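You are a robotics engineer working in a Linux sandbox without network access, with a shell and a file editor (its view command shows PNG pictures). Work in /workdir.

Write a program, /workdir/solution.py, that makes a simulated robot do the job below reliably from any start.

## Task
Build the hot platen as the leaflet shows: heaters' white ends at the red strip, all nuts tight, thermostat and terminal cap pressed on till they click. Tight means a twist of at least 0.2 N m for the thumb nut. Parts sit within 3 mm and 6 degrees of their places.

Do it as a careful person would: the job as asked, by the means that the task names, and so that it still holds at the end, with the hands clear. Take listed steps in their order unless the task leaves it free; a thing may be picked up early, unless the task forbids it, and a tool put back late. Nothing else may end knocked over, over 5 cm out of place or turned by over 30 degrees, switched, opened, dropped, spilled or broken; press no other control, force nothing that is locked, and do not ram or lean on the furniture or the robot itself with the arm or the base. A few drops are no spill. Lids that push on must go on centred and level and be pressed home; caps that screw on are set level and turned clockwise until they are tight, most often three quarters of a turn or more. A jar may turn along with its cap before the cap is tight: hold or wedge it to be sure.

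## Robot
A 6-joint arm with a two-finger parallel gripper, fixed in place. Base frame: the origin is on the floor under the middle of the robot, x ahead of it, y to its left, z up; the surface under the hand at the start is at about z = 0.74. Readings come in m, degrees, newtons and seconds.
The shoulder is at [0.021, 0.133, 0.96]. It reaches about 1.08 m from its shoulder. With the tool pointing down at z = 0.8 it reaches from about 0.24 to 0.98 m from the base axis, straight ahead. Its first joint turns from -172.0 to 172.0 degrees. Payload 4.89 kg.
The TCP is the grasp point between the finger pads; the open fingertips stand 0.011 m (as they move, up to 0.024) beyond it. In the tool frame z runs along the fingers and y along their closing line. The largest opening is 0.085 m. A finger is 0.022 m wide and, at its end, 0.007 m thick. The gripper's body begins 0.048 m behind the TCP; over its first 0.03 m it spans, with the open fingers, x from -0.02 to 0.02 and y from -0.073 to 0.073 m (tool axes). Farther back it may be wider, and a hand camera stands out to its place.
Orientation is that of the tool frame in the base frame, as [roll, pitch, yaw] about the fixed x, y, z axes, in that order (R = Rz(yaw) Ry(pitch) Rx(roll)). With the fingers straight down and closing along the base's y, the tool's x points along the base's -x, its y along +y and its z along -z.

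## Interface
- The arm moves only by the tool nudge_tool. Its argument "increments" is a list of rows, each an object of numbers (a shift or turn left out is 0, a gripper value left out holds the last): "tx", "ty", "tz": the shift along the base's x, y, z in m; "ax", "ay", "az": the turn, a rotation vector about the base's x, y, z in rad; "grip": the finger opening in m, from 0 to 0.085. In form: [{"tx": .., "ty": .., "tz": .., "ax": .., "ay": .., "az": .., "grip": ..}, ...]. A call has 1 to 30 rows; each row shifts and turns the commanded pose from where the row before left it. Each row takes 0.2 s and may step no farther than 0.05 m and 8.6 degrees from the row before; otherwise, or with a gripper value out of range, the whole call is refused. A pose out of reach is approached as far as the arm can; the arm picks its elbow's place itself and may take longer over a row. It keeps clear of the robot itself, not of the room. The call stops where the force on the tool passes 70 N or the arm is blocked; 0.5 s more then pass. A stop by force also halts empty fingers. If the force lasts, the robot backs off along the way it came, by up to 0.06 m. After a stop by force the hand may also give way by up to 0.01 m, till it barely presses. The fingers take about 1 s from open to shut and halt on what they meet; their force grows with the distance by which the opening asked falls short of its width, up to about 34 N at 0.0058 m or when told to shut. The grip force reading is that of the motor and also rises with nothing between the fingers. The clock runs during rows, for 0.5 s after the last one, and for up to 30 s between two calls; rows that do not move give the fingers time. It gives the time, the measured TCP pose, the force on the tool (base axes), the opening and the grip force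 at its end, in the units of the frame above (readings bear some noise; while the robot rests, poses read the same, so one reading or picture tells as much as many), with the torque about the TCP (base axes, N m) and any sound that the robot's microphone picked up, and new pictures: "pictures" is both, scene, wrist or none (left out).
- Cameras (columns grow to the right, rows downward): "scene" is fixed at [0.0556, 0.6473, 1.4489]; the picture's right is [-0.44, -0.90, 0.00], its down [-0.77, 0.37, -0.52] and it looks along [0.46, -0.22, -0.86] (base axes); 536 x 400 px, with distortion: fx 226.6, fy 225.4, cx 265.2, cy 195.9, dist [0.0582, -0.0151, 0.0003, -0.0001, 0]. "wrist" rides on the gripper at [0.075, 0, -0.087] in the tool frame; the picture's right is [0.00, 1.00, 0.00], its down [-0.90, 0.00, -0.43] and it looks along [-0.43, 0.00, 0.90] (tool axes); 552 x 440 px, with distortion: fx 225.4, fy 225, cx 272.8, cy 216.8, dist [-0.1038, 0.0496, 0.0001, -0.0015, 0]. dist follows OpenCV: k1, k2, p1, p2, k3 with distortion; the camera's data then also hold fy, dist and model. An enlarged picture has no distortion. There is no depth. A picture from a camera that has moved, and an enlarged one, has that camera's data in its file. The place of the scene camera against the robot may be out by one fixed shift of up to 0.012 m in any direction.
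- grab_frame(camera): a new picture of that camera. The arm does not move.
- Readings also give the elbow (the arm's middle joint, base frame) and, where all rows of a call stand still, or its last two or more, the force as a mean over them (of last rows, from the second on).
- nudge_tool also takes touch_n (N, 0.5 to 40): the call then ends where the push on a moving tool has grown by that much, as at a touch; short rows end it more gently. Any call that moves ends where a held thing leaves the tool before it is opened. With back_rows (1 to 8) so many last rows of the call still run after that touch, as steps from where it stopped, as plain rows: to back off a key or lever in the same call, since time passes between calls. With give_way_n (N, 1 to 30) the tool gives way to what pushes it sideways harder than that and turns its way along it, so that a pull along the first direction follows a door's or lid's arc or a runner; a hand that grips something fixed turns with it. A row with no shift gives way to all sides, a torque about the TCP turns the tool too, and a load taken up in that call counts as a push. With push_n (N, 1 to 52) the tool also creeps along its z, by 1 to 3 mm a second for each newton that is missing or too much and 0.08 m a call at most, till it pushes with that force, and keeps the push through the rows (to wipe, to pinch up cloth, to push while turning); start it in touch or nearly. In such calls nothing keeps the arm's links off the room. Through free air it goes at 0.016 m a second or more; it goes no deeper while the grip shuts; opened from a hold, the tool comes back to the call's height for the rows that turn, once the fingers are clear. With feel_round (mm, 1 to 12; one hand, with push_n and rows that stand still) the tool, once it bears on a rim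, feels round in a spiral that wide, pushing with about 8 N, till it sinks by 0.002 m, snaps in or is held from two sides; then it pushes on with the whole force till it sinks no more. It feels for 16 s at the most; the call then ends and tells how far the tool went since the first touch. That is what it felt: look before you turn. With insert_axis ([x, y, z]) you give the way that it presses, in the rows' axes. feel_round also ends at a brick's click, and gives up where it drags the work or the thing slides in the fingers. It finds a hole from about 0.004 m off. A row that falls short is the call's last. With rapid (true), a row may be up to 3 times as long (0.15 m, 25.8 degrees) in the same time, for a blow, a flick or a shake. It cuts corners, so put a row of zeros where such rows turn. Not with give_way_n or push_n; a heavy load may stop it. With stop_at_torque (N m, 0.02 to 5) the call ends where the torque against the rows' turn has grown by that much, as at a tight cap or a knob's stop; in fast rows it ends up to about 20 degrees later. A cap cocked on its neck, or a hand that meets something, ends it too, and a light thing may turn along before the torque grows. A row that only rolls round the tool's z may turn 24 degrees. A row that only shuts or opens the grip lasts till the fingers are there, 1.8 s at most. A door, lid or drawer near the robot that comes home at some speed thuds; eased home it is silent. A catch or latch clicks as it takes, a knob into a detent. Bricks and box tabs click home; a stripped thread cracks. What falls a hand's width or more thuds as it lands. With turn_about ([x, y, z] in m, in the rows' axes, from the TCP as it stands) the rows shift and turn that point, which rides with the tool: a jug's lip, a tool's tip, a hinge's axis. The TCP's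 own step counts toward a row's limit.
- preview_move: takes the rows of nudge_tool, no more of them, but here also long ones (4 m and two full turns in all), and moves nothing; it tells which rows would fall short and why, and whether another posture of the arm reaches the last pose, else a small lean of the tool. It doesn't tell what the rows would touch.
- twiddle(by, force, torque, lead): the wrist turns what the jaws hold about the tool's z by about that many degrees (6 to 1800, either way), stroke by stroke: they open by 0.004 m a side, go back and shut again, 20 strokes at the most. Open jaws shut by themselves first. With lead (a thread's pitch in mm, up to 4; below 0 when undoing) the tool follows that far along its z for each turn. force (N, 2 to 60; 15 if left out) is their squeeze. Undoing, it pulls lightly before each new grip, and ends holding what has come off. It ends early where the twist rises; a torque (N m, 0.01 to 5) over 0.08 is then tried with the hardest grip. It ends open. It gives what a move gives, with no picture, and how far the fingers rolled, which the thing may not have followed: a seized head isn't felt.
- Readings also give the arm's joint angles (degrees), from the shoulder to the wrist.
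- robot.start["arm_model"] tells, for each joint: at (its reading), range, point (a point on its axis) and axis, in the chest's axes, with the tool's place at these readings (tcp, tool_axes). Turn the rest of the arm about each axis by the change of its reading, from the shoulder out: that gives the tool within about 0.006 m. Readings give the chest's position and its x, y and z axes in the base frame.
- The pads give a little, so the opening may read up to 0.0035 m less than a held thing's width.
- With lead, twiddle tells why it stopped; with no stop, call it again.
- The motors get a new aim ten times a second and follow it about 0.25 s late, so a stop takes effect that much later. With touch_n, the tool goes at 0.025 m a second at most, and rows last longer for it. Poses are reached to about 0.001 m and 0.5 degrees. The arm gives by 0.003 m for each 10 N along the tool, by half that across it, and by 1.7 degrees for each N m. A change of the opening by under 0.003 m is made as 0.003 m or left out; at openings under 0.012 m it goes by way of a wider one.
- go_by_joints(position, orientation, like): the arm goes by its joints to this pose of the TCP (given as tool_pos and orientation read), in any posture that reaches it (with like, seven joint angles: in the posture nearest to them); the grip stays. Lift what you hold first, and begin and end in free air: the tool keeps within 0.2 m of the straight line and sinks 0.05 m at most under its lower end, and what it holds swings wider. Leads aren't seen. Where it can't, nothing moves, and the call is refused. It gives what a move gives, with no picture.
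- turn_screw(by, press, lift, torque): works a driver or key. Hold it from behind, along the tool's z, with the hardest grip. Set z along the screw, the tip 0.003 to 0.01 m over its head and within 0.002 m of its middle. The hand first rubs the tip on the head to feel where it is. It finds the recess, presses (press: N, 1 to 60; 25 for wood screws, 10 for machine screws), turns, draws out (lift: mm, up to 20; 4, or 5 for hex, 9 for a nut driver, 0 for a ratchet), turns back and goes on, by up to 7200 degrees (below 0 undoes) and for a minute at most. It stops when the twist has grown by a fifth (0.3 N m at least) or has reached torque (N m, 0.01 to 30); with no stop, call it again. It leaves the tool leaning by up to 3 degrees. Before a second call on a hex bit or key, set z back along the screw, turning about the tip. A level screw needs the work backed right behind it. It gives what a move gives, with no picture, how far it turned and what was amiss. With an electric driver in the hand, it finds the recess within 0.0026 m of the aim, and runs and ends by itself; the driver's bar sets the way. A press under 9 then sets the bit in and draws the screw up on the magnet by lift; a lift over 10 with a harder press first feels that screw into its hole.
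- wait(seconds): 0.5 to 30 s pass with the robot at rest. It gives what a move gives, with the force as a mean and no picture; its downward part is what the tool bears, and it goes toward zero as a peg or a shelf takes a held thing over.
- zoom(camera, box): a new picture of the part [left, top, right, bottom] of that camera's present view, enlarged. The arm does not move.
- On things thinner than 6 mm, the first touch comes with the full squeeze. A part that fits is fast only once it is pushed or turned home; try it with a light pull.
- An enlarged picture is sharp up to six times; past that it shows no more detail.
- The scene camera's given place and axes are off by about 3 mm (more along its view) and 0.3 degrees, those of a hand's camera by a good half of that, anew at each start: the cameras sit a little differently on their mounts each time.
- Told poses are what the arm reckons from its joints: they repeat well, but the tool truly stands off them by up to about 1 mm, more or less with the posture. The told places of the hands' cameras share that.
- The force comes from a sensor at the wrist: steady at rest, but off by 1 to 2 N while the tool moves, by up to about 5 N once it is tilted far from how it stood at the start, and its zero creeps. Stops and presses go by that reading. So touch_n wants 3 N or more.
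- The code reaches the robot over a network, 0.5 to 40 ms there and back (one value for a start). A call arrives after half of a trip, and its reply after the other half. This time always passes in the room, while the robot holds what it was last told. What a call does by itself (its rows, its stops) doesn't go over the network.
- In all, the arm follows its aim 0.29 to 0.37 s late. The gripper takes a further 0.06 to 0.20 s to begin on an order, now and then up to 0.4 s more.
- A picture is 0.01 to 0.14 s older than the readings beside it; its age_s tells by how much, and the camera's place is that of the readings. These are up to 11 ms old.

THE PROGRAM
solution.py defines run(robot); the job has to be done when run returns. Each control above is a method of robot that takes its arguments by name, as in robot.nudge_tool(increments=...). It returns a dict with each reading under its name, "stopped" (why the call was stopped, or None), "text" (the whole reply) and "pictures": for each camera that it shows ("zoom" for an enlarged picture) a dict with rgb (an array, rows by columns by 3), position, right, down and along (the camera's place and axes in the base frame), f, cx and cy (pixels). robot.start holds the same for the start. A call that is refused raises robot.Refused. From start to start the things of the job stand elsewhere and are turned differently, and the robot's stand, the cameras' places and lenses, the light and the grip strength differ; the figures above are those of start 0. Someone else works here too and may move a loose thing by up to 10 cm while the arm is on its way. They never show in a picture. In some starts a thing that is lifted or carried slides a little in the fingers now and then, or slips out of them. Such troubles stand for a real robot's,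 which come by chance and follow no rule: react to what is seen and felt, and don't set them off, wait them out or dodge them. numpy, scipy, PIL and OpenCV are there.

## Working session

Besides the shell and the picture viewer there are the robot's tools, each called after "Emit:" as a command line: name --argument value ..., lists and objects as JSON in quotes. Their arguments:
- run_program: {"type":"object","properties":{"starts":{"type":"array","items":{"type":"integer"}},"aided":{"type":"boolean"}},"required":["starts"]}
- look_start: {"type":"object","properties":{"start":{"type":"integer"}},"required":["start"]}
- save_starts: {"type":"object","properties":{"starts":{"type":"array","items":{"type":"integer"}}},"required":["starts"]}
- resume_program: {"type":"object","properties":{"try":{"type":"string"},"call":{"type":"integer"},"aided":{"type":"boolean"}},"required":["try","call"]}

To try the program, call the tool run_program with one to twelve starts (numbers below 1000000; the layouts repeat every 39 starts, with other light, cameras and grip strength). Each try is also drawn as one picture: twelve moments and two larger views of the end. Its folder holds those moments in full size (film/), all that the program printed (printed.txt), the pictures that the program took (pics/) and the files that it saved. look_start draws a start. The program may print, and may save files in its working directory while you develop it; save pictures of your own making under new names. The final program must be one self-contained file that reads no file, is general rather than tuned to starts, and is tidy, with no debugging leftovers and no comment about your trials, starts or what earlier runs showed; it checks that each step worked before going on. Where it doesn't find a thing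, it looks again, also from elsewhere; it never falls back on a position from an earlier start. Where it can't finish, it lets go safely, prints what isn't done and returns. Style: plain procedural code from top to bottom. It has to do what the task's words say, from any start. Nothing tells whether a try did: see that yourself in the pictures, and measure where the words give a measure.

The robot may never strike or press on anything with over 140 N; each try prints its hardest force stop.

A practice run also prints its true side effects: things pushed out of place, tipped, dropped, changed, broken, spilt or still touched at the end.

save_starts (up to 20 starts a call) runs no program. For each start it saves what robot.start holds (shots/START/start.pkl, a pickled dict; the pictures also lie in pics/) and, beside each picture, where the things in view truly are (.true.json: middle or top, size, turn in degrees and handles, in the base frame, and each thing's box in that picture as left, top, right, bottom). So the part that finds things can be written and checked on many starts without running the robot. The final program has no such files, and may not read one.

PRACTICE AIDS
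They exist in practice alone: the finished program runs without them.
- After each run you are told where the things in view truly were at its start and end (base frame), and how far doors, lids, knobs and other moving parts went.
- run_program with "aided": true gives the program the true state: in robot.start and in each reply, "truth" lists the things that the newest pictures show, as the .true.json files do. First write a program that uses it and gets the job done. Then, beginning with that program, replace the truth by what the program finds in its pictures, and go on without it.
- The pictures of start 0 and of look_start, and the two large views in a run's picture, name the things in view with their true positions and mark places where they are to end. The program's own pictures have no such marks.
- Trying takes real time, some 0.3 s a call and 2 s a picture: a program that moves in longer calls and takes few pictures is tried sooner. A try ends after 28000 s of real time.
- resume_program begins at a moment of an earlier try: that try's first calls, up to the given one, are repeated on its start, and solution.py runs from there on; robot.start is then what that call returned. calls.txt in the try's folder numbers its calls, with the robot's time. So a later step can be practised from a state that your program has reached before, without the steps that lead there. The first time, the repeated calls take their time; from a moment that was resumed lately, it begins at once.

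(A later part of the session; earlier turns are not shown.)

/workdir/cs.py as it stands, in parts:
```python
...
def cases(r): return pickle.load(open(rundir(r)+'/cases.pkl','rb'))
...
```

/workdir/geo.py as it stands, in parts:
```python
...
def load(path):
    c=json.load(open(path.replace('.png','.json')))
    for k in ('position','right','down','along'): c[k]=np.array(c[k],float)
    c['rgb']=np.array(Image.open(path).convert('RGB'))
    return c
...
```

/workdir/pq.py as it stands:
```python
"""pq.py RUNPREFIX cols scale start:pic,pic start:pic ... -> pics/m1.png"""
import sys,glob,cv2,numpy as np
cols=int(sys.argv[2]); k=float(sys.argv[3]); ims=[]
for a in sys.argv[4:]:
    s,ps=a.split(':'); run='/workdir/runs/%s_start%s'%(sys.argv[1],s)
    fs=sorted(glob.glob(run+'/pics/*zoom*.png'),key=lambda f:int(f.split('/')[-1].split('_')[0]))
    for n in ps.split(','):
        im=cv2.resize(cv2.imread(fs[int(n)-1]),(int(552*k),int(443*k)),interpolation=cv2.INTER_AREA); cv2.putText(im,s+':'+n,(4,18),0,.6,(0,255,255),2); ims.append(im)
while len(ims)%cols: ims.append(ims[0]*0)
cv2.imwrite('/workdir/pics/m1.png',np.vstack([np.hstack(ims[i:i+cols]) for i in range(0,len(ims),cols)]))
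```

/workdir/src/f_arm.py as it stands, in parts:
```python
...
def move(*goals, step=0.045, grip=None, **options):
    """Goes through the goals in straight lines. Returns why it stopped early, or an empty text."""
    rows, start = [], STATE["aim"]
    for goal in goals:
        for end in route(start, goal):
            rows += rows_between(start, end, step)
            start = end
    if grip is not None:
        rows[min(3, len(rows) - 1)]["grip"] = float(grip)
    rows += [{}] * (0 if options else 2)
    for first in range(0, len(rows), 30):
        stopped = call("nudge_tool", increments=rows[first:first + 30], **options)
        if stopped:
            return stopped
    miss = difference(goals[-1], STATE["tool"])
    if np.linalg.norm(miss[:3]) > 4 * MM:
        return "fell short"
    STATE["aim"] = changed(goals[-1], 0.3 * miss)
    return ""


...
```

Emit:
run_program --starts '[78,79,80,81,83,84,85,89,90,95,135,136]' --aided true

```text
start 78: the program ran to its end; ended at 1591 s after 662 calls; force stops 0; side effects: none; picture: runs/042_start78/film.png
truly, at the start (base frame, m): cartridge heater middle [0.315, 0.697, 0.75], turned 104.0 degrees; cartridge heater middle [0.414, 0.706, 0.758], turned -22.0 degrees; cartridge heater middle [0.448, 0.693, 0.758], turned -22.0 degrees; cartridge heater middle [0.481, 0.68, 0.758], turned -22.0 degrees; copper clamp bar middle [0.155, 0.851, 0.745], turned 36.0 degrees; insulating block middle [0.488, 0.829, 0.746], turned -46.0 degrees; copper clamp bar middle [0.339, 0.516, 0.745], turned 154.0 degrees; insulating block middle [0.33, 0.875, 0.746], turned 41.0 degrees; platen cover middle [0.904, 0.37, 0.767], turned -76.0 degrees; white spacer middle [0.457, 0.464, 0.747],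 turned 151.0 degrees; terminal cap middle [0.718, 0.192, 0.749], turned -112.0 degrees; thumb nut middle [0.527, 0.393, 0.747], turned 17.0 degrees; thumb nut middle [0.551, 0.315, 0.747], turned 156.0 degrees; thumb nut middle [0.642, 0.41, 0.747], turned 33.0 degrees; thumb nut middle [0.693, 0.423, 0.747], turned -45.0 degrees
truly, at the end (base frame, m): platen cover middle [0.566, 0.523, 0.808], turned -45.0 degrees; terminal cap middle [0.605, 0.561, 0.822], turned -82.0 degrees; thumb nut middle [0.58, 0.435, 0.815], turned -79.0 degrees; thumb nut middle [0.478, 0.538, 0.815], turned 161.0 degrees; thumb nut middle [0.654, 0.509, 0.815], turned 42.0 degrees; thumb nut middle [0.552, 0.611, 0.815], turned -5.0 degrees; heater plate middle [0.566, 0.523, 0.78], turned -45.0 degrees; sensor stand middle [0.633, 0.647, 0.75], turned -45.0 degrees; leaflet middle [0.796, 0.757, 0.873], turned -43.0 degrees; heater stand middle [0.431, 0.7, 0.749], turned -22.0 degrees
The platen is built.

start 79: the program ran to its end; ended at 1614 s after 649 calls; force stops 0; side effects: none; picture: runs/042_start79/film.png
truly, at the start (base frame, m): cartridge heater middle [0.463, 0.704, 0.75], turned -179.0 degrees; cartridge heater middle [0.483, 0.615, 0.758], turned -53.0 degrees; cartridge heater middle [0.505, 0.587, 0.758], turned -53.0 degrees; cartridge heater middle [0.526, 0.558, 0.758], turned -53.0 degrees; heat sensor middle [0.457, 0.433, 0.754], turned 39.0 degrees; copper clamp bar middle [0.387, 0.52, 0.745], turned -39.0 degrees; insulating block middle [0.387, 0.683, 0.746], turned 41.0 degrees; copper clamp bar middle [0.391, 0.388, 0.745], turned 119.0 degrees; insulating block middle [0.378, 0.872, 0.746], turned 175.0 degrees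; platen cover middle [0.918, 0.155, 0.767], turned 75.0 degrees; white spacer middle [0.769, 0.441, 0.747], turned -165.0 degrees; white spacer middle [0.626, 0.646, 0.747], turned -113.0 degrees; white spacer middle [0.726, 0.277, 0.747], turned 42.0 degrees; safety thermostat middle [0.767, 0.507, 0.749], turned -173.0 degrees; terminal cap middle [0.641, 0.125, 0.749], turned 9.0 degrees; thumb nut middle [0.507, 0.304, 0.747], turned -75.0 degrees
truly, at the end (base frame, m): platen cover middle [0.599, 0.416, 0.808], turned -45.0 degrees; terminal cap middle [0.638, 0.455, 0.822], turned 39.0 degrees; thumb nut middle [0.512, 0.432, 0.816], turned 118.0 degrees; thumb nut middle [0.586, 0.505, 0.816], turned -102.0 degrees; thumb nut middle [0.687, 0.402, 0.815], turned -57.0 degrees; thumb nut middle [0.613, 0.329, 0.815], turned 114.0 degrees; heater plate middle [0.599, 0.417, 0.78], turned -46.0 degrees; sensor stand middle [0.668, 0.541, 0.75], turned -45.0 degrees; heater stand middle [0.494, 0.601, 0.749], turned -53.0 degrees; leaflet middle [0.842, 0.675, 0.873], turned -47.0 degrees
The platen is built.

start 80: the program ran to its end; ended at 1695 s after 675 calls; force stops 0; side effects: none; picture: runs/042_start80/film.png
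truly, at the start (base frame, m): cartridge heater middle [0.345, 0.748, 0.757], turned -71.0 degrees; cartridge heater middle [0.414, 0.683, 0.758], turned -47.0 degrees; cartridge heater middle [0.439, 0.657, 0.758], turned -47.0 degrees; cartridge heater middle [0.478, 0.565, 0.746], turned 135.0 degrees; copper clamp bar middle [0.334, 0.505, 0.745], turned 149.0 degrees; insulating block middle [0.315, 0.758, 0.746], turned 43.0 degrees; copper clamp bar middle [0.33, 0.604, 0.745], turned -52.0 degrees; insulating block middle [0.163, 0.805, 0.746], turned -162.0 degrees; platen cover middle [0.819, 0.236, 0.767], turned -41.0 degrees; white spacer middle [0.556, 0.723, 0.747], turned -8.0 degrees; white spacer middle [0.418, 0.397, 0.747], turned -76.0 degrees; white spacer middle [0.618, 0.253, 0.747], turned -97.0 degrees; safety thermostat middle [0.72, 0.486, 0.749], turned 69.0 degrees; terminal cap middle [0.676, 0.189, 0.749], turned -50.0 degrees; thumb nut middle [0.615, 0.342, 0.747], turned 14.0 degrees; thumb nut middle [0.541, 0.318, 0.747], turned 131.0 degrees
truly, at the end (base frame, m): platen cover middle [0.531, 0.488, 0.808], turned -45.0 degrees; terminal cap middle [0.57, 0.528, 0.822], turned -21.0 degrees; thumb nut middle [0.443, 0.502, 0.815], turned 23.0 degrees; thumb nut middle [0.545, 0.401, 0.815], turned 143.0 degrees; thumb nut middle [0.619, 0.475, 0.815], turned 68.0 degrees; thumb nut middle [0.516, 0.576, 0.815], turned -21.0 degrees; heater plate middle [0.531, 0.488, 0.78], turned -45.0 degrees; sensor stand middle [0.598, 0.612, 0.75], turned -45.0 degrees; heater stand middle [0.426, 0.67, 0.749], turned -47.0 degrees; leaflet middle [0.82, 0.683, 0.873], turned -46.0 degrees
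The platen is built.

start 81: the program ran to its end; ended at 1540 s after 638 calls; force stops 0; side effects: none; picture: runs/042_start81/film.png
truly, at the start (base frame, m): cartridge heater middle [0.52, 0.799, 0.746], turned -158.0 degrees; cartridge heater middle [0.472, 0.648, 0.758], turned -43.0 degrees; cartridge heater middle [0.498, 0.624, 0.758], turned -43.0 degrees; cartridge heater middle [0.524, 0.599, 0.758], turned -43.0 degrees; heat sensor middle [0.754, 0.518, 0.754], turned -33.0 degrees; copper clamp bar middle [0.278, 0.557, 0.745], turned 40.0 degrees; insulating block middle [0.332, 0.421, 0.746], turned 129.0 degrees; copper clamp bar middle [0.303, 0.707, 0.745], turned -134.0 degrees; insulating block middle [0.222, 0.806, 0.746], turned -159.0 degrees; platen cover middle [0.875, 0.241, 0.767], turned 37.0 degrees; white spacer middle [0.506, 0.318, 0.747], turned 86.0 degrees; white spacer middle [0.613, 0.315, 0.747], turned 172.0 degrees; white spacer middle [0.422, 0.422, 0.747], turned -100.0 degrees; white spacer middle [0.608, 0.265, 0.747], turned 98.0 degrees; safety thermostat middle [0.711, 0.502, 0.749], turned 86.0 degrees; terminal cap middle [0.701, 0.224, 0.749], turned -60.0 degrees
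truly, at the end (base frame, m): platen cover middle [0.565, 0.452, 0.808], turned -45.0 degrees; terminal cap middle [0.604, 0.491, 0.822], turned -31.0 degrees; thumb nut middle [0.478, 0.467, 0.815], turned 179.0 degrees; thumb nut middle [0.579, 0.365, 0.815], turned -68.0 degrees; thumb nut middle [0.551, 0.54, 0.815], turned 35.0 degrees; thumb nut middle [0.653, 0.438, 0.815], turned 57.0 degrees; heater plate middle [0.565, 0.453, 0.78], turned -45.0 degrees; sensor stand middle [0.633, 0.576, 0.75], turned -45.0 degrees; heater stand middle [0.485, 0.636, 0.749], turned -43.0 degrees; leaflet middle [0.872, 0.631, 0.873], turned -51.0 degrees
The platen is built.

start 83: the program ran to its end; ended at 1525 s after 627 calls; force stops 0; side effects: none; picture: runs/042_start83/film.png
truly, at the start (base frame, m): cartridge heater middle [0.365, 0.889, 0.758], turned 174.0 degrees; cartridge heater middle [0.449, 0.779, 0.758], turned -43.0 degrees; cartridge heater middle [0.476, 0.755, 0.758], turned -43.0 degrees; cartridge heater middle [0.502, 0.731, 0.758], turned -43.0 degrees; heat sensor middle [0.78, 0.487, 0.754], turned -64.0 degrees; copper clamp bar middle [0.209, 0.735, 0.745], turned -78.0 degrees; insulating block middle [0.333, 0.858, 0.746], turned 31.0 degrees; copper clamp bar middle [0.377, 0.661, 0.745], turned -74.0 degrees; insulating block middle [0.297, 0.918, 0.746], turned 31.0 degrees; platen cover middle [0.852, 0.384, 0.767], turned -38.0 degrees; white spacer middle [0.346, 0.478, 0.747], turned -21.0 degrees; white spacer middle [0.485, 0.359, 0.747], turned -82.0 degrees; white spacer middle [0.644, 0.334, 0.747], turned 56.0 degrees; white spacer middle [0.604, 0.763, 0.747], turned -18.0 degrees; safety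 thermostat middle [0.695, 0.527, 0.749], turned -32.0 degrees; terminal cap middle [0.679, 0.396, 0.749], turned -36.0 degrees
truly, at the end (base frame, m): platen cover middle [0.53, 0.559, 0.808], turned -45.0 degrees; terminal cap middle [0.569, 0.597, 0.822], turned -21.0 degrees; thumb nut middle [0.617, 0.544, 0.815], turned -5.0 degrees; thumb nut middle [0.442, 0.573, 0.815], turned 154.0 degrees; thumb nut middle [0.543, 0.471, 0.815], turned -79.0 degrees; thumb nut middle [0.516, 0.646, 0.815], turned 114.0 degrees; heater plate middle [0.53, 0.558, 0.78], turned -45.0 degrees; sensor stand middle [0.598, 0.682, 0.75], turned -45.0 degrees; heater stand middle [0.462, 0.767, 0.749], turned -43.0 degrees; leaflet middle [0.709, 0.86, 0.873], turned -48.0 degrees
The platen is built.

start 84: the program ran to its end; ended at 1668 s after 708 calls; force stops 0; side effects: none; picture: runs/042_start84/film.png
truly, at the start (base frame, m): cartridge heater middle [0.33, 0.845, 0.758], turned 155.0 degrees; cartridge heater middle [0.35, 0.688, 0.758], turned -46.0 degrees; cartridge heater middle [0.375, 0.662, 0.758], turned -46.0 degrees; cartridge heater middle [0.4, 0.636, 0.758], turned -46.0 degrees; heat sensor middle [0.577, 0.571, 0.754], turned 166.0 degrees; copper clamp bar middle [0.266, 0.617, 0.745], turned -45.0 degrees; insulating block middle [0.282, 0.826, 0.746], turned 28.0 degrees; copper clamp bar middle [0.221, 0.519, 0.745], turned -74.0 degrees; insulating block middle [0.105, 0.713, 0.746], turned 64.0 degrees; platen cover middle [0.797, 0.329, 0.767], turned -100.0 degrees; white spacer middle [0.576, 0.395, 0.747], turned 50.0 degrees; white spacer middle [0.54, 0.55, 0.747], turned 47.0 degrees; white spacer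 middle [0.65, 0.273, 0.747], turned -41.0 degrees; white spacer middle [0.415, 0.389, 0.747], turned -63.0 degrees; safety thermostat middle [0.592, 0.636, 0.749], turned -130.0 degrees; terminal cap middle [0.575, 0.158, 0.749], turned 22.0 degrees
truly, at the end (base frame, m): platen cover middle [0.46, 0.49, 0.808], turned -45.0 degrees; terminal cap middle [0.499, 0.529, 0.822], turned 176.0 degrees; thumb nut middle [0.372, 0.503, 0.815], turned -83.0 degrees; thumb nut middle [0.474, 0.401, 0.815], turned 125.0 degrees; thumb nut middle [0.547, 0.474, 0.815], turned -136.0 degrees; thumb nut middle [0.446, 0.576, 0.815], turned -115.0 degrees; heater plate middle [0.46, 0.489, 0.78], turned -45.0 degrees; sensor stand middle [0.527, 0.612, 0.75], turned -45.0 degrees; heater stand middle [0.362, 0.675, 0.749], turned -46.0 degrees; leaflet middle [0.677, 0.738, 0.873], turned -42.0 degrees
The platen is built.

start 85: the program ran to its end; ended at 1710 s after 699 calls; force stops 0; side effects: none; picture: runs/042_start85/film.png
truly, at the start (base frame, m): cartridge heater middle [0.283, 0.771, 0.746], turned -54.0 degrees; cartridge heater middle [0.396, 0.728, 0.758], turned -47.0 degrees; cartridge heater middle [0.421, 0.702, 0.758], turned -47.0 degrees; cartridge heater middle [0.486, 0.712, 0.757], turned -49.0 degrees; heat sensor middle [0.664, 0.496, 0.754], turned 61.0 degrees; copper clamp bar middle [0.308, 0.542, 0.745], turned -48.0 degrees; insulating block middle [0.146, 0.742, 0.746], turned -166.0 degrees; copper clamp bar middle [0.276, 0.652, 0.745], turned -45.0 degrees; insulating block middle [0.414, 0.9, 0.746], turned 96.0 degrees; platen cover middle [0.776, 0.275, 0.767], turned 59.0 degrees; white spacer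 middle [0.551, 0.404, 0.747], turned 37.0 degrees; white spacer middle [0.514, 0.667, 0.747], turned -15.0 degrees; white spacer middle [0.453, 0.414, 0.747], turned -19.0 degrees; white spacer middle [0.632, 0.536, 0.747], turned 62.0 degrees; safety thermostat middle [0.611, 0.611, 0.749], turned -71.0 degrees; terminal cap middle [0.544, 0.218, 0.749], turned -69.0 degrees
truly, at the end (base frame, m): platen cover middle [0.494, 0.522, 0.808], turned -45.0 degrees; terminal cap middle [0.533, 0.561, 0.822], turned -40.0 degrees; thumb nut middle [0.582, 0.509, 0.816], turned -126.0 degrees; thumb nut middle [0.407, 0.537, 0.815], turned -32.0 degrees; thumb nut middle [0.508, 0.435, 0.816], turned 52.0 degrees; thumb nut middle [0.48, 0.611, 0.815], turned 148.0 degrees; heater plate middle [0.494, 0.523, 0.78], turned -45.0 degrees; sensor stand middle [0.562, 0.647, 0.75], turned -45.0 degrees; heater stand middle [0.408, 0.715, 0.749], turned -47.0 degrees; leaflet middle [0.807, 0.673, 0.873], turned -45.0 degrees
The platen is built.

start 89: the program ran to its end; ended at 1621 s after 663 calls; force stops 0; side effects: none; picture: runs/042_start89/film.png
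truly, at the start (base frame, m): cartridge heater middle [0.337, 0.757, 0.758], turned -4.0 degrees; cartridge heater middle [0.405, 0.663, 0.758], turned -64.0 degrees; cartridge heater middle [0.421, 0.631, 0.758], turned -64.0 degrees; cartridge heater middle [0.437, 0.599, 0.758], turned -64.0 degrees; heat sensor middle [0.432, 0.445, 0.754], turned -48.0 degrees; copper clamp bar middle [0.348, 0.463, 0.745], turned 132.0 degrees; insulating block middle [0.309, 0.752, 0.746], turned -155.0 degrees; copper clamp bar middle [0.183, 0.679, 0.745], turned 142.0 degrees; insulating block middle [0.245, 0.876, 0.746], turned 79.0 degrees; platen cover middle [0.788, 0.201, 0.767], turned 46.0 degrees; white spacer middle [0.536, 0.672, 0.747], turned 117.0 degrees; white spacer middle [0.562, 0.312, 0.747], turned -174.0 degrees; white spacer middle [0.68, 0.413, 0.747], turned -58.0 degrees; safety thermostat middle [0.671, 0.567, 0.749], turned -29.0 degrees; terminal cap middle [0.587, 0.267, 0.749], turned -66.0 degrees; thumb nut middle [0.443, 0.36, 0.747], turned -66.0 degrees
truly, at the end (base frame, m): platen cover middle [0.531, 0.488, 0.808], turned -45.0 degrees; terminal cap middle [0.569, 0.527, 0.822], turned -46.0 degrees; thumb nut middle [0.544, 0.401, 0.815], turned -169.0 degrees; thumb nut middle [0.515, 0.576, 0.815], turned -6.0 degrees; thumb nut middle [0.617, 0.474, 0.815], turned 0.0 degrees; thumb nut middle [0.442, 0.502, 0.815], turned -18.0 degrees; heater plate middle [0.53, 0.488, 0.78], turned -45.0 degrees; sensor stand middle [0.597, 0.612, 0.75], turned -45.0 degrees; heater stand middle [0.413, 0.647, 0.749], turned -64.0 degrees; leaflet middle [0.783, 0.692, 0.873], turned -47.0 degrees
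The platen is built.

start 90: the program ran to its end; ended at 1548 s after 626 calls; force stops 0; side effects: none; picture: runs/042_start90/film.png
truly, at the start (base frame, m): cartridge heater middle [0.421, 0.722, 0.758], turned 132.0 degrees; cartridge heater middle [0.345, 0.769, 0.758], turned -70.0 degrees; cartridge heater middle [0.484, 0.683, 0.758], turned -47.0 degrees; cartridge heater middle [0.509, 0.656, 0.758], turned -47.0 degrees; heat sensor middle [0.738, 0.506, 0.754], turned -131.0 degrees; copper clamp bar middle [0.407, 0.407, 0.745], turned 149.0 degrees; insulating block middle [0.323, 0.759, 0.746], turned 49.0 degrees; copper clamp bar middle [0.325, 0.591, 0.745], turned 107.0 degrees; insulating block middle [0.235, 0.799, 0.746], turned 48.0 degrees; platen cover middle [0.888, 0.317, 0.767], turned 166.0 degrees; white spacer middle [0.62, 0.673, 0.747], turned 86.0 degrees; white spacer middle [0.587, 0.378, 0.747], turned 171.0 degrees; white spacer middle [0.635, 0.285, 0.747], turned 128.0 degrees; white spacer middle [0.762, 0.16, 0.747], turned 61.0 degrees; safety thermostat middle [0.675, 0.514, 0.749], turned -3.0 degrees; terminal cap middle [0.71, 0.238, 0.749], turned -95.0 degrees
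truly, at the end (base frame, m): platen cover middle [0.53, 0.488, 0.808], turned -45.0 degrees; terminal cap middle [0.569, 0.527, 0.822], turned -66.0 degrees; thumb nut middle [0.618, 0.474, 0.815], turned -59.0 degrees; thumb nut middle [0.545, 0.4, 0.815], turned 130.0 degrees; thumb nut middle [0.443, 0.502, 0.815], turned -62.0 degrees; thumb nut middle [0.516, 0.576, 0.815], turned 26.0 degrees; heater plate middle [0.53, 0.488, 0.78], turned -45.0 degrees; sensor stand middle [0.598, 0.612, 0.75], turned -45.0 degrees; heater stand middle [0.472, 0.696, 0.749], turned -47.0 degrees; leaflet middle [0.698, 0.799, 0.873], turned -43.0 degrees
The platen is built.

start 95: the program ran to its end; ended at 2116 s after 1284 calls; force stops 1, the hardest at 70 N; side effects: none; picture: runs/042_start95/film.png
truly, at the start (base frame, m): cartridge heater middle [0.269, 0.801, 0.75], turned 37.0 degrees; cartridge heater middle [0.343, 0.751, 0.758], turned -36.0 degrees; cartridge heater middle [0.372, 0.73, 0.758], turned -36.0 degrees; cartridge heater middle [0.402, 0.709, 0.758], turned -36.0 degrees; heat sensor middle [0.247, 0.544, 0.746], turned 104.0 degrees; copper clamp bar middle [0.24, 0.617, 0.745], turned -62.0 degrees; insulating block middle [0.161, 0.579, 0.746], turned 124.0 degrees; copper clamp bar middle [0.059, 0.777, 0.745], turned -179.0 degrees; insulating block middle [0.24, 0.921, 0.746], turned -27.0 degrees; platen cover middle [0.828, 0.332, 0.767], turned -32.0 degrees; white spacer middle [0.612, 0.583, 0.747], turned -167.0 degrees; white spacer middle [0.299, 0.492, 0.747], turned 103.0 degrees; safety thermostat middle [0.526, 0.685, 0.749], turned -58.0 degrees; terminal cap middle [0.398, 0.307, 0.749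], turned 10.0 degrees; thumb nut middle [0.303, 0.415, 0.747], turned 163.0 degrees; thumb nut middle [0.527, 0.337, 0.747], turned 142.0 degrees
truly, at the end (base frame, m): cartridge heater middle [0.44, 0.493, 0.766], turned 134.0 degrees; cartridge heater middle [0.406, 0.531, 0.762], turned -47.0 degrees; cartridge heater middle [0.452, 0.484, 0.762], turned -47.0 degrees; cartridge heater middle [0.386, 0.554, 0.762], turned -47.0 degrees; heat sensor middle [0.247, 0.544, 0.746], turned 104.0 degrees; copper clamp bar middle [0.24, 0.617, 0.745], turned -62.0 degrees; insulating block middle [0.161, 0.579, 0.746], turned 124.0 degrees; copper clamp bar middle [0.059, 0.777, 0.745], turned -179.0 degrees; insulating block middle [0.24, 0.921, 0.746], turned -27.0 degrees; platen cover middle [0.828, 0.332, 0.767], turned -32.0 degrees; white spacer middle [0.612, 0.583, 0.747], turned -167.0 degrees; white spacer middle [0.69, 0.572, 0.747], turned 53.0 degrees; white spacer middle [0.299, 0.492, 0.747], turned 103.0 degrees; safety thermostat middle [0.526, 0.685, 0.749], turned -58.0 degrees; terminal cap middle [0.398, 0.307, 0.749], turned 10.0 degrees; thumb nut middle [0.303, 0.415, 0.747], turned 163.0 degrees
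Not done: heater (1), thermostat (1), sensor (1), bar (2), block (2), spacer (4), cover (1), nut (4), cap (1)

start 135: the program ran to its end; ended at 1582 s after 622 calls; force stops 0; side effects: none; picture: runs/042_start135/film.png
truly, at the start (base frame, m): cartridge heater middle [0.291, 0.748, 0.758], turned -87.0 degrees; cartridge heater middle [0.422, 0.695, 0.758], turned -45.0 degrees; cartridge heater middle [0.448, 0.67, 0.758], turned -45.0 degrees; cartridge heater middle [0.473, 0.644, 0.758], turned -45.0 degrees; heat sensor middle [0.349, 0.521, 0.754], turned 119.0 degrees; copper clamp bar middle [0.25, 0.547, 0.745], turned -39.0 degrees; insulating block middle [0.311, 0.767, 0.746], turned 33.0 degrees; copper clamp bar middle [0.382, 0.603, 0.745], turned -44.0 degrees; insulating block middle [0.242, 0.907, 0.746], turned -74.0 degrees; platen cover middle [0.826, 0.225, 0.767], turned 163.0 degrees; white spacer middle [0.472, 0.4, 0.747], turned 97.0 degrees; white spacer middle [0.693, 0.566, 0.747], turned 175.0 degrees; white spacer middle [0.587, 0.239, 0.747], turned 69.0 degrees; white spacer middle [0.756, 0.4, 0.747], turned -128.0 degrees; safety thermostat middle [0.663, 0.637, 0.749], turned -92.0 degrees; terminal cap middle [0.693, 0.346, 0.749], turned -55.0 degrees
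truly, at the end (base frame, m): platen cover middle [0.53, 0.487, 0.808], turned -45.0 degrees; terminal cap middle [0.569, 0.526, 0.822], turned -41.0 degrees; thumb nut middle [0.516, 0.575, 0.815], turned -161.0 degrees; thumb nut middle [0.443, 0.502, 0.815], turned -40.0 degrees; thumb nut middle [0.618, 0.473, 0.815], turned -151.0 degrees; thumb nut middle [0.544, 0.4, 0.815], turned -130.0 degrees; heater plate middle [0.53, 0.487, 0.78], turned -45.0 degrees; sensor stand middle [0.598, 0.612, 0.75], turned -45.0 degrees; heater stand middle [0.435, 0.682, 0.749], turned -45.0 degrees; leaflet middle [0.801, 0.702, 0.873], turned -40.0 degrees
The platen is built.

start 136: the program ran to its end; ended at 1576 s after 629 calls; force stops 0; side effects: none; picture: runs/042_start136/film.png
truly, at the start (base frame, m): cartridge heater middle [0.329, 0.808, 0.758], turned -42.0 degrees; cartridge heater middle [0.355, 0.784, 0.758], turned -42.0 degrees; cartridge heater middle [0.382, 0.76, 0.758], turned -42.0 degrees; cartridge heater middle [0.433, 0.678, 0.746], turned 145.0 degrees; heat sensor middle [0.504, 0.602, 0.754], turned -76.0 degrees; copper clamp bar middle [0.251, 0.623, 0.745], turned 65.0 degrees; insulating block middle [0.179, 0.692, 0.746], turned 51.0 degrees; copper clamp bar middle [0.036, 0.81, 0.745], turned -136.0 degrees; insulating block middle [0.168, 0.843, 0.746], turned 44.0 degrees; platen cover middle [0.786, 0.404, 0.767], turned -149.0 degrees; white spacer middle [0.552, 0.684, 0.747], turned -125.0 degrees; white spacer middle [0.563, 0.283, 0.747], turned 34.0 degrees; white spacer middle [0.608, 0.311, 0.747], turned 144.0 degrees; white spacer middle [0.388, 0.333, 0.747], turned -129.0 degrees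; safety thermostat middle [0.557, 0.627, 0.749], turned 143.0 degrees; terminal cap middle [0.625, 0.26, 0.749], turned 166.0 degrees
truly, at the end (base frame, m): platen cover middle [0.424, 0.523, 0.808], turned -45.0 degrees; terminal cap middle [0.463, 0.562, 0.822], turned -164.0 degrees; thumb nut middle [0.336, 0.537, 0.815], turned 178.0 degrees; thumb nut middle [0.512, 0.508, 0.815], turned 114.0 degrees; thumb nut middle [0.41, 0.61, 0.815], turned -116.0 degrees; thumb nut middle [0.438, 0.435, 0.815], turned -179.0 degrees; heater plate middle [0.424, 0.522, 0.78], turned -45.0 degrees; sensor stand middle [0.491, 0.647, 0.75], turned -45.0 degrees; leaflet middle [0.669, 0.756, 0.873], turned -46.0 degrees; heater stand middle [0.369, 0.772, 0.749], turned -42.0 degrees
The platen is built.
```

```bash
cd /workdir; python sm.py 042 300
```

```text
== 042_start78 1591 c662 p188 END 20 | The platen is built.
    71s p22 heater ok: err[1,0,-3]@p22
   310s p64 bar NO: refitNO 0.01@p65 TAKEFAIL@p65
   400s p86 block ok: slid[0,0,-4,0,0,0] s0.96@p88 feel
   699s p137 nut ok: slid[0,0,-3,0,0,0] s0.96@p139
  1314s p167 nut NO: LEFT THE@c583
== 042_start79 1614 c649 p198 END 20 | The platen is built.
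   183s p43 heater NO: c34.7 set_down
   350s p79 bar NO: refitNO 0.04@p80 TAKEFAIL@p80
   610s p123 spacer ok: track[0,0,0] s0.48@p126 track[0,0,0] s0.44@p128
== 042_start80 1695 c675 p205 END 20 | The platen is built.
   161s p40 heater ok: cr6
   205s p48 heater NO: cinf cinf shove
   238s p52 heater NO: err[0,-1,3]@p52 cinf c14.4 cr6 err[0,-1,3]@p54 err[0,-1,3]@p55 set_down
  1208s p173 nut NO: touch7@c564 TAKEFAIL@p175
== 042_start81 1540 c638 p188 END 20 | The platen is built.
   357s p75 bar ok: slid[0,0,-3,0,-3,0] s1.00@p77
   513s p104 spacer NO: refitNO 0.05@p105 TAKEFAIL@p105
== 042_start83 1525 c627 p181 END 20 | The platen is built.
  1041s p149 nut NO: touch7@c506 TAKEFAIL@p151
== 042_start84 1668 c708 p212 END 20 | The platen is built.
    75s p24 heater NO: LEFT THE@c57
   220s p53 heater NO: cinf LEFT THE@c156
   251s p59 heater NO: cinf set_down
   476s p102 bar ok: slid[0,0,-3,0,0,0] s0.94@p104
  1607s p200 cap NO: refitNO 0.00@p201 TAKEFAIL@p201
== 042_start85 1710 c699 p198 END 20 | The platen is built.
   190s p43 heater NO: <tilt9 z16> cinf set_down
== 042_start89 1621 c663 p192 END 20 | The platen is built.
    77s p24 heater NO: LEFT THE@c56
   428s p87 block NO: refitNO 0.01@p88 TAKEFAIL@p88
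== 042_start90 1548 c626 p189 END 20 | The platen is built.
   228s p50 thermostat NO: refitNO 0.00@p51 TAKEFAIL@p51
== 042_start95 2116 c1284 p621 END 3 | Not done: heater (1), thermostat (1), sensor (1), bar (2), block (2), spacer (4), cover (1), nut (4), cap (1)
   153s p38 heater NO: PASSED@c115 FINISHFAIL@p45
   197s p48 heater NO: <tilt1 z27> cinf cinf shove
   227s p52 heater NO: recov[-1,-6,-2] s0.87@p50 <tilt0 z25> cinf cinf shove
   244s p57 heater ok: n55
   422s p111 heater NO: n72 n73 n76 n77 n78 n79 n82 n85 n86 n87 n88 n91 SURVEY@p91 <tilt0 z25> cinf cinf shove
   561s p152 heater NO: n114 n115 n118 n119 n120 n121 n122 n125 n126 n127 n130 n131 SURVEY@p131 n150 <tilt0 z24> cinf cinf shove
   693s p192 heater NO: n155 n156 n157 n160 n161 n162 n165 n166 n167 n170 n171 SURVEY@p171 n190 <tilt0 z25> cinf cinf shove
   820s p229 heater NO: n195 n198 n199 n200 n201 n202 n203 n204 n207 n208 SURVEY@p208 n227 <tilt0 z26> cinf cinf shove
   965s p274 heater NO: n232 n235 n238 n241 n242 n243 n244 n245 n246 n249 n253 n254 SURVEY@p254 <tilt0 z25> cinf cinf shove
  1092s p313 heater NO: n277 n278 n281 n282 n285 n286 n287 n288 n291 n292 SURVEY@p292 n311 <tilt0 z25> cinf cinf shove
  1198s p346 heater NO: n316 n317 n318 n319 n320 n321 n322 n325 n326 SURVEY@p326 <tilt0 z25> cinf cinf shove
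  1343s p388 heater NO: n349 n350 n351 n352 n353 n354 n355 n356 n359 n362 n366 n367 SURVEY@p367 n386 <tilt0 z25> cinf cinf shove
  1471s p426 heater NO: n391 n394 n395 n396 n397 n398 n401 n404 n405 SURVEY@p405 n424 <tilt0 z25> cinf cinf shove
  1608s p467 heater NO: n429 n432 n435 n436 n437 n438 n439 n442 n445 n446 SURVEY@p446 n465 err[0,1,-5]@p467 cinf cinf shove
  1737s p506 heater NO: n470 n471 n474 n475 n476 n477 n478 n479 n482 n485 SURVEY@p485 n504 <tilt0 z25> cinf cinf shove
  1869s p546 heater NO: n509 n510 n513 n514 n515 n518 n519 n520 n524 n525 n526 SURVEY@p526 <tilt0 z25> cinf cinf shove
  1980s p580 heater NO: n549 n550 n551 n552 n553 n554 n555 n556 n559 n560 SURVEY@p560 <tilt0 z25> cinf cinf shove
  2107s p619 heater NO: n583 n584 n587 n590 n591 n592 n593 n594 n597 n598 SURVEY@p598 n617 <tilt0 z26> cinf cinf shove
== 042_start135 1582 c622 p179 END 20 | The platen is built.
   208s p47 heater ok: n44
== 042_start136 1576 c629 p183 END 20 | The platen is built.
   463s p92 spacer NO: refitNO 0.02@p93 TAKEFAIL@p93
```

```bash
cd /workdir; grep -E " p(3[6-9]|4[0-9]|5[0-2]) " runs/042_start95/log.txt | grep -vE "drift|aim_at" | cut -c1-210 | sed 's/nudge_tool //' | sed -n 5,54p;  python pq.py 042 4 0.8 95:37,38,39,40,42,45,48,111
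```

```text
   145 c92 p36 add_part  -> True 
   145 c92 p36 > inspect heater [266 801 752]
   150 c94 p37  sightings ({}) heater -> (([268 802 752],128),([347 753 752],56),([400 936 752],52),([408 855 752],140)) 
   153 c96 p38  identify ([268.9 800.6 749.5 -0. 3.3 127.2],0.926)
   153 c96 p38  identify ([268.9 800.6 749.5 -0. 3.3 127.2],0.926)
   153 c96 p38 inspect  -> ([268.9 800.6 749.5 -0. 3.3 127.2],({},{})) 
   153 c96 p38     vs truth [-0.1 -0.4 -0.5] tilt 4 3.3
   153 c96 p38 > add_part heater [268.9 800.6 749.5 -0. 3.3 127.2] ({},{})
   153 c96 p38  plan_grasp  -> (6.11,[268.9 800.6 769.8 180. 0. -52.8],1,[ 436.1 509.8 782.1 -180.  3.3 -134.9]) 
   160 c100 p39   refit d[ 1.2 0.1 -0.5 0. 0.3 -0.4] best 0.75 of 9
   160 c100 p39       vs truth [-0.9  0.4 -1.1] tilt 4 3.6
   165 c103 p39  take  -> [ 0.5 -0. 19.7 180. -3.6 180. ] 
   173 c107 p40   measure_held [ -0.1 0.1 19.8 180. -3.7 -179.6] d[ 0.6 0.1 -0.1 -0. 0.1 -0.4] best 0.79 of 15
   173 c107 p40       vs truth [ 1.1  0.6 -1.3] tilt 2 0.5
   173 c108 p41   track_base [ 0.2 -0.2 0. 0. -0. -0. ] best 0.90 of 1
   179 c112 p41  line_up  -> ([ -0.1 0.1 19.8 180. -3.7 -179.6],[ 436. 509.2 781.5 180.  3.7 -134.5]) 
   179 c112 p41  start [ 0.  0.3 14. -179.8 3.4 -134.3]
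   183 c114 p41  lower  -> True 
   183 c115 p41    . {} [-0.4  0.2 -0.5] F [0.4, -0.5, 0.0] [-2.11, -3.75, 10.13] 0.0211   stopped in row 1: the force on the tool passed its limit at 70 N (the readi
   185 c117 p42   track_base [-0.4 -0.9 0. 0. -0. -0. ] best 0.84 of 1
   189 c120 p44    track_base [ 0. 0.4 0. 0. -0. -0.1] best 0.79 of 1
   189 c121 p45   offset_in_seat heater (17.6,0,22.2,90) 0 -> None 
   189 c121 p45   offset_in_seat  best 0.79 of 10
   189 c121 p45  finish  -> False 
   189 c121 p45 add_part  -> False 
   192 c123 p46 recover_base  -> True 
   192 c123 p46 recover_base [ 0.1 -0. -0. -0. 0. -0. ] best 0.84 of 4
   192 c123 p46 > inspect heater [437 511 762]
   194 c125 p47  sightings ({}) heater -> (([445 501 762],44)) 
   197 c127 p48  identify ([452.5 506.3 767.2 -0. -1.6 45.9],1.09)
   197 c127 p48  identify ([452.5 506.3 767.3 0. -1.6 45.9],1.09)
   197 c127 p48 inspect  -> ([452.5 506.3 767.2 -0. -1.6 45.9],({},{})) 
   197 c127 p48     vs truth [ 0.5  0.3 -0.8] tilt 108 1.6
   197 c127 p48 > add_part heater [452.5 506.3 767.2 -0. -1.6 45.9] ({},{})
   197 c127 p48  plan_grasp  -> (inf,None,None,None) 
   202 c129 p49  resting_places  -> (([592.5 544.3 748.2 0. 0. 142.2],[592.5 544.3 748.2 0. 0. -37.8]),{}) 
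   202 c129 p49  plan_grasp  -> (inf,None,None,None) 
   217 c136 p49  shove  -> None 
   217 c136 p49 add_part  -> False 
   221 c138 p50 recover_base  -> True 
   221 c138 p50 recover_base [-0.8 -6.4 -0. -0. -0. -1.7] best 0.87 of 6
   221 c138 p50 > inspect heater [432 484 768]
   224 c140 p51  sightings ({}) heater -> (([432 490 762],44),([242 362 752],88)) 
   227 c142 p52  identify ([440.2 493.4 765.6 -0. -0.3 43.3],1.04)
   227 c142 p52  identify ([440.2 493.4 765.5 0. -0.2 43.3],1.04)
   227 c142 p52 inspect  -> ([440.2 493.4 765.5 0. -0.2 43.3],({},{})) 
   227 c142 p52     vs truth [ 0.2  0.4 -0.5] tilt 103 0.2
   227 c142 p52 > add_part heater [440.2 493.4 765.5 0. -0.2 43.3] ({},{})
   227 c142 p52  plan_grasp  -> (inf,None,None,None) 
```

View /workdir/pics/m1.png

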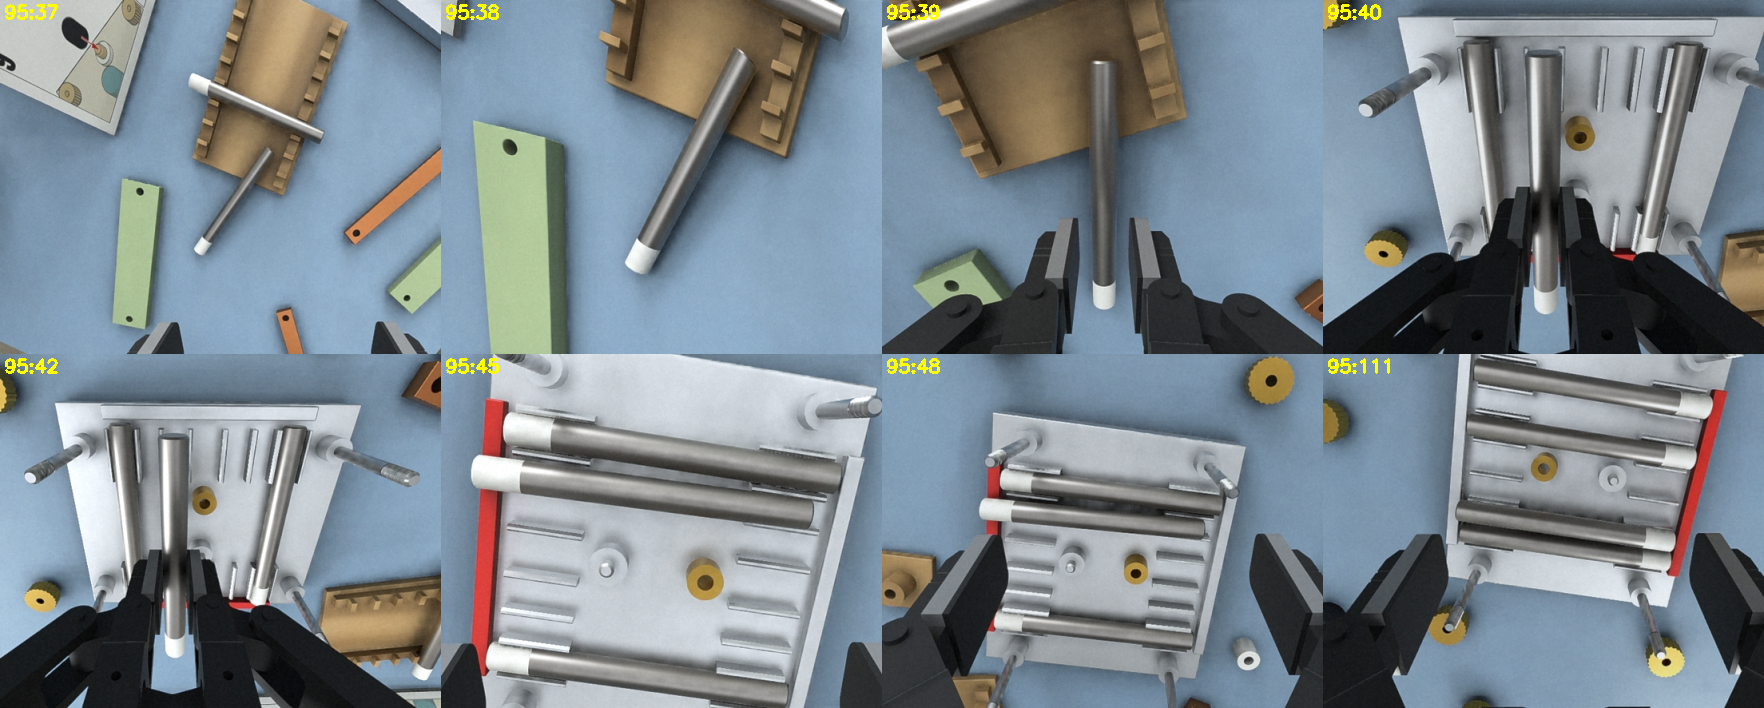

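```bash
cd /workdir; sed -n 113,119p runs/042_start95/calls.txt | cut -c1-260; python - <<'EOF'
import pickle
for c in pickle.load(open('/workdir/runs/042_start95/cases.pkl','rb')):
    if c['pic'] in (26,27,33,34,40,42): print(c['name'],c['pic'],c['opening'])
EOF
grep -hE "^ *[0-9]+ c[0-9]+ p[0-9]+ +\. nudge_tool \{\}" runs/04[12]*/log.txt runs/02[0-2]*/log.txt | cut -c1-200 | grep -v "left the" | grep -v thud | head -20; grep -E " p17[3-5] " runs/042_start80/log.txt | cut -c1-200 | tail -8;  grep -E " p1(50|51) " runs/042_start83/log.txt | cut -c1-200 | tail -8; python pq.py 042 4 0.8 80:173,174,175 79:126 83:149,150,151 79:128
```

```text
113 181.3 s nudge_tool
114 182.6 s nudge_tool
115 183.3 s nudge_tool
116 185.0 s nudge_tool
117 185.0 s zoom
118 185.1 s zoom
119 189.1 s nudge_tool
measure_held 26 0.0125
track_base 27 0.0125
aim_at 27 0.0125
measure_held 33 0.0125
track_base 34 0.0125
aim_at 34 0.0125
measure_held 40 0.0125
track_base 42 0.0125
   270 c175 p53    . nudge_tool {} [ 0.1  0.5 -2.3] F [-1.3, 3.4, 7.6]  0.0157   
   370 c232 p80    . nudge_tool {} [ 0.7  0.5 -2. ] F [-2.5, -1.2, 7.9]  0.0157   
   261 c168 p53    . nudge_tool {} [ 0.6  0.6 -1.7] F [-2.0, -1.2, 7.6]  0.0155   
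  1494 c614 p173    . nudge_tool {} [ 0.6  0.6 -4.5] F [0.9, 1.0, 8.1]  0.0238   
  1763 c724 p192    . nudge_tool {} [ 1.1 -0.3 -5.3] F [3.3, -0.7, 8.1]  0.0238   
  1567 c623 p181    . nudge_tool {} [ 0.4  0.7 -0.7] F [1.2, 1.7, 6.2]  0.0239   
  1681 c672 p193    . nudge_tool {} [ 0.6  0.4 -1.6] F [0.0, -1.5, 9.2]  0.0236   
   265 c165 p53    . nudge_tool {} [ 0.1  0.6 -2.2] F [-1.6, -1.5, 7.8]  0.016   
   305 c194 p62    . nudge_tool {} [ 0.6  0.5 -1.7] F [-0.3, 2.2, 7.5]  0.0155   
   682 c433 p134     . nudge_tool {} [91.2 -6.  69.5] F [0.2, 0.5, -6.2] [-0.92, 0.92, -6.08] 0.0338   
   689 c439 p135     . nudge_tool {} [91.7 -5.5 35. ] F [-0.2, 1.0, -6.2] [-0.24, 0.96, -6.15] 0.0338   
  1613 c633 p182    . nudge_tool {} [ 1.1  0.3 -5.4] F [2.4, -0.3, 10.1]  0.0238   
  1626 c643 p184      . nudge_tool {} [ 0.4  0.4 13.7] F [-1.5, -0.3, 7.6]  0.0   
  1630 c647 p184      . nudge_tool {} [-0.2  0.1 12.7] F [0.5, -1.3, 11.6]  0.0   
   261 c167 p55    . nudge_tool {} [ 0.7  0.4 -2.9] F [1.3, 1.3, 7.3]  0.016   
  1634 c613 p177    . nudge_tool {} [ 0.3  0.6 -3.7] F [1.4, -0.1, 6.7]  0.0236   
  1572 c613 p177    . nudge_tool {} [0.3 0.5 1.1] F [0.9, 0.9, 7.0]  0.0241   
  1576 c616 p177    . nudge_tool {} [ 0.2  0.6 -1.8] F [0.9, 1.5, 8.9]  0.0237   
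   258 c163 p53    . nudge_tool {} [ 0.3  0.9 -1.4] F [1.1, 2.4, 7.1]  0.0155   
  1570 c623 p181    . nudge_tool {} [ 0.4  0.8 -1.9] F [-0.4, 1.8, 7.5]  0.0237   
  1208 c559 p173 > add_part nut [541.2 318. 740. 0. 0. 0. ] ({},{})
  1208 c559 p173  plan_grasp  -> (0.976,[ 541.2 318. 770.1 -180.  0. -165. ],0,[545.4 399.9 837.4 180. 0. 135.6]) 
  1217 c563 p174   refit d[-0.8 0.1 0. -0. -0. -0.1] best 0.98 of 3
  1217 c563 p174       vs truth [-0.6  0.1  0.5] tilt 0 0.0
  1219 c564 p174     . nudge_tool {'touch_n': 7} [ -76.9 -157.5  -61.3] F [0.4, -2.2, 0.0]  0.0313   stopped in row 8: the force on the tool changed by as much as was asked; th
  1219 c564 p174      TOUCH at [ 0.1 -1.4 -6. -0. -0.1 0.1] lean 0
  1222 c567 p175  take  -> None 
  1222 c567 p175 add_part  -> False 
  1049 c505 p150   refit d[0. 0.3 0. 0. 0. 0.4] best 0.99 of 3
  1052 c506 p150     . nudge_tool {'touch_n': 7} [ -39.8 -139.6  -64.4] F [0.6, 0.3, -0.1]  0.0324   stopped in row 8: the force on the tool changed by as much as was asked; th
  1052 c506 p150      TOUCH at [-0. -0.6 -3.3 -0.4 -0.1 -0.2] lean 0
  1054 c509 p151  take  -> None 
  1054 c509 p151 add_part  -> False 
```

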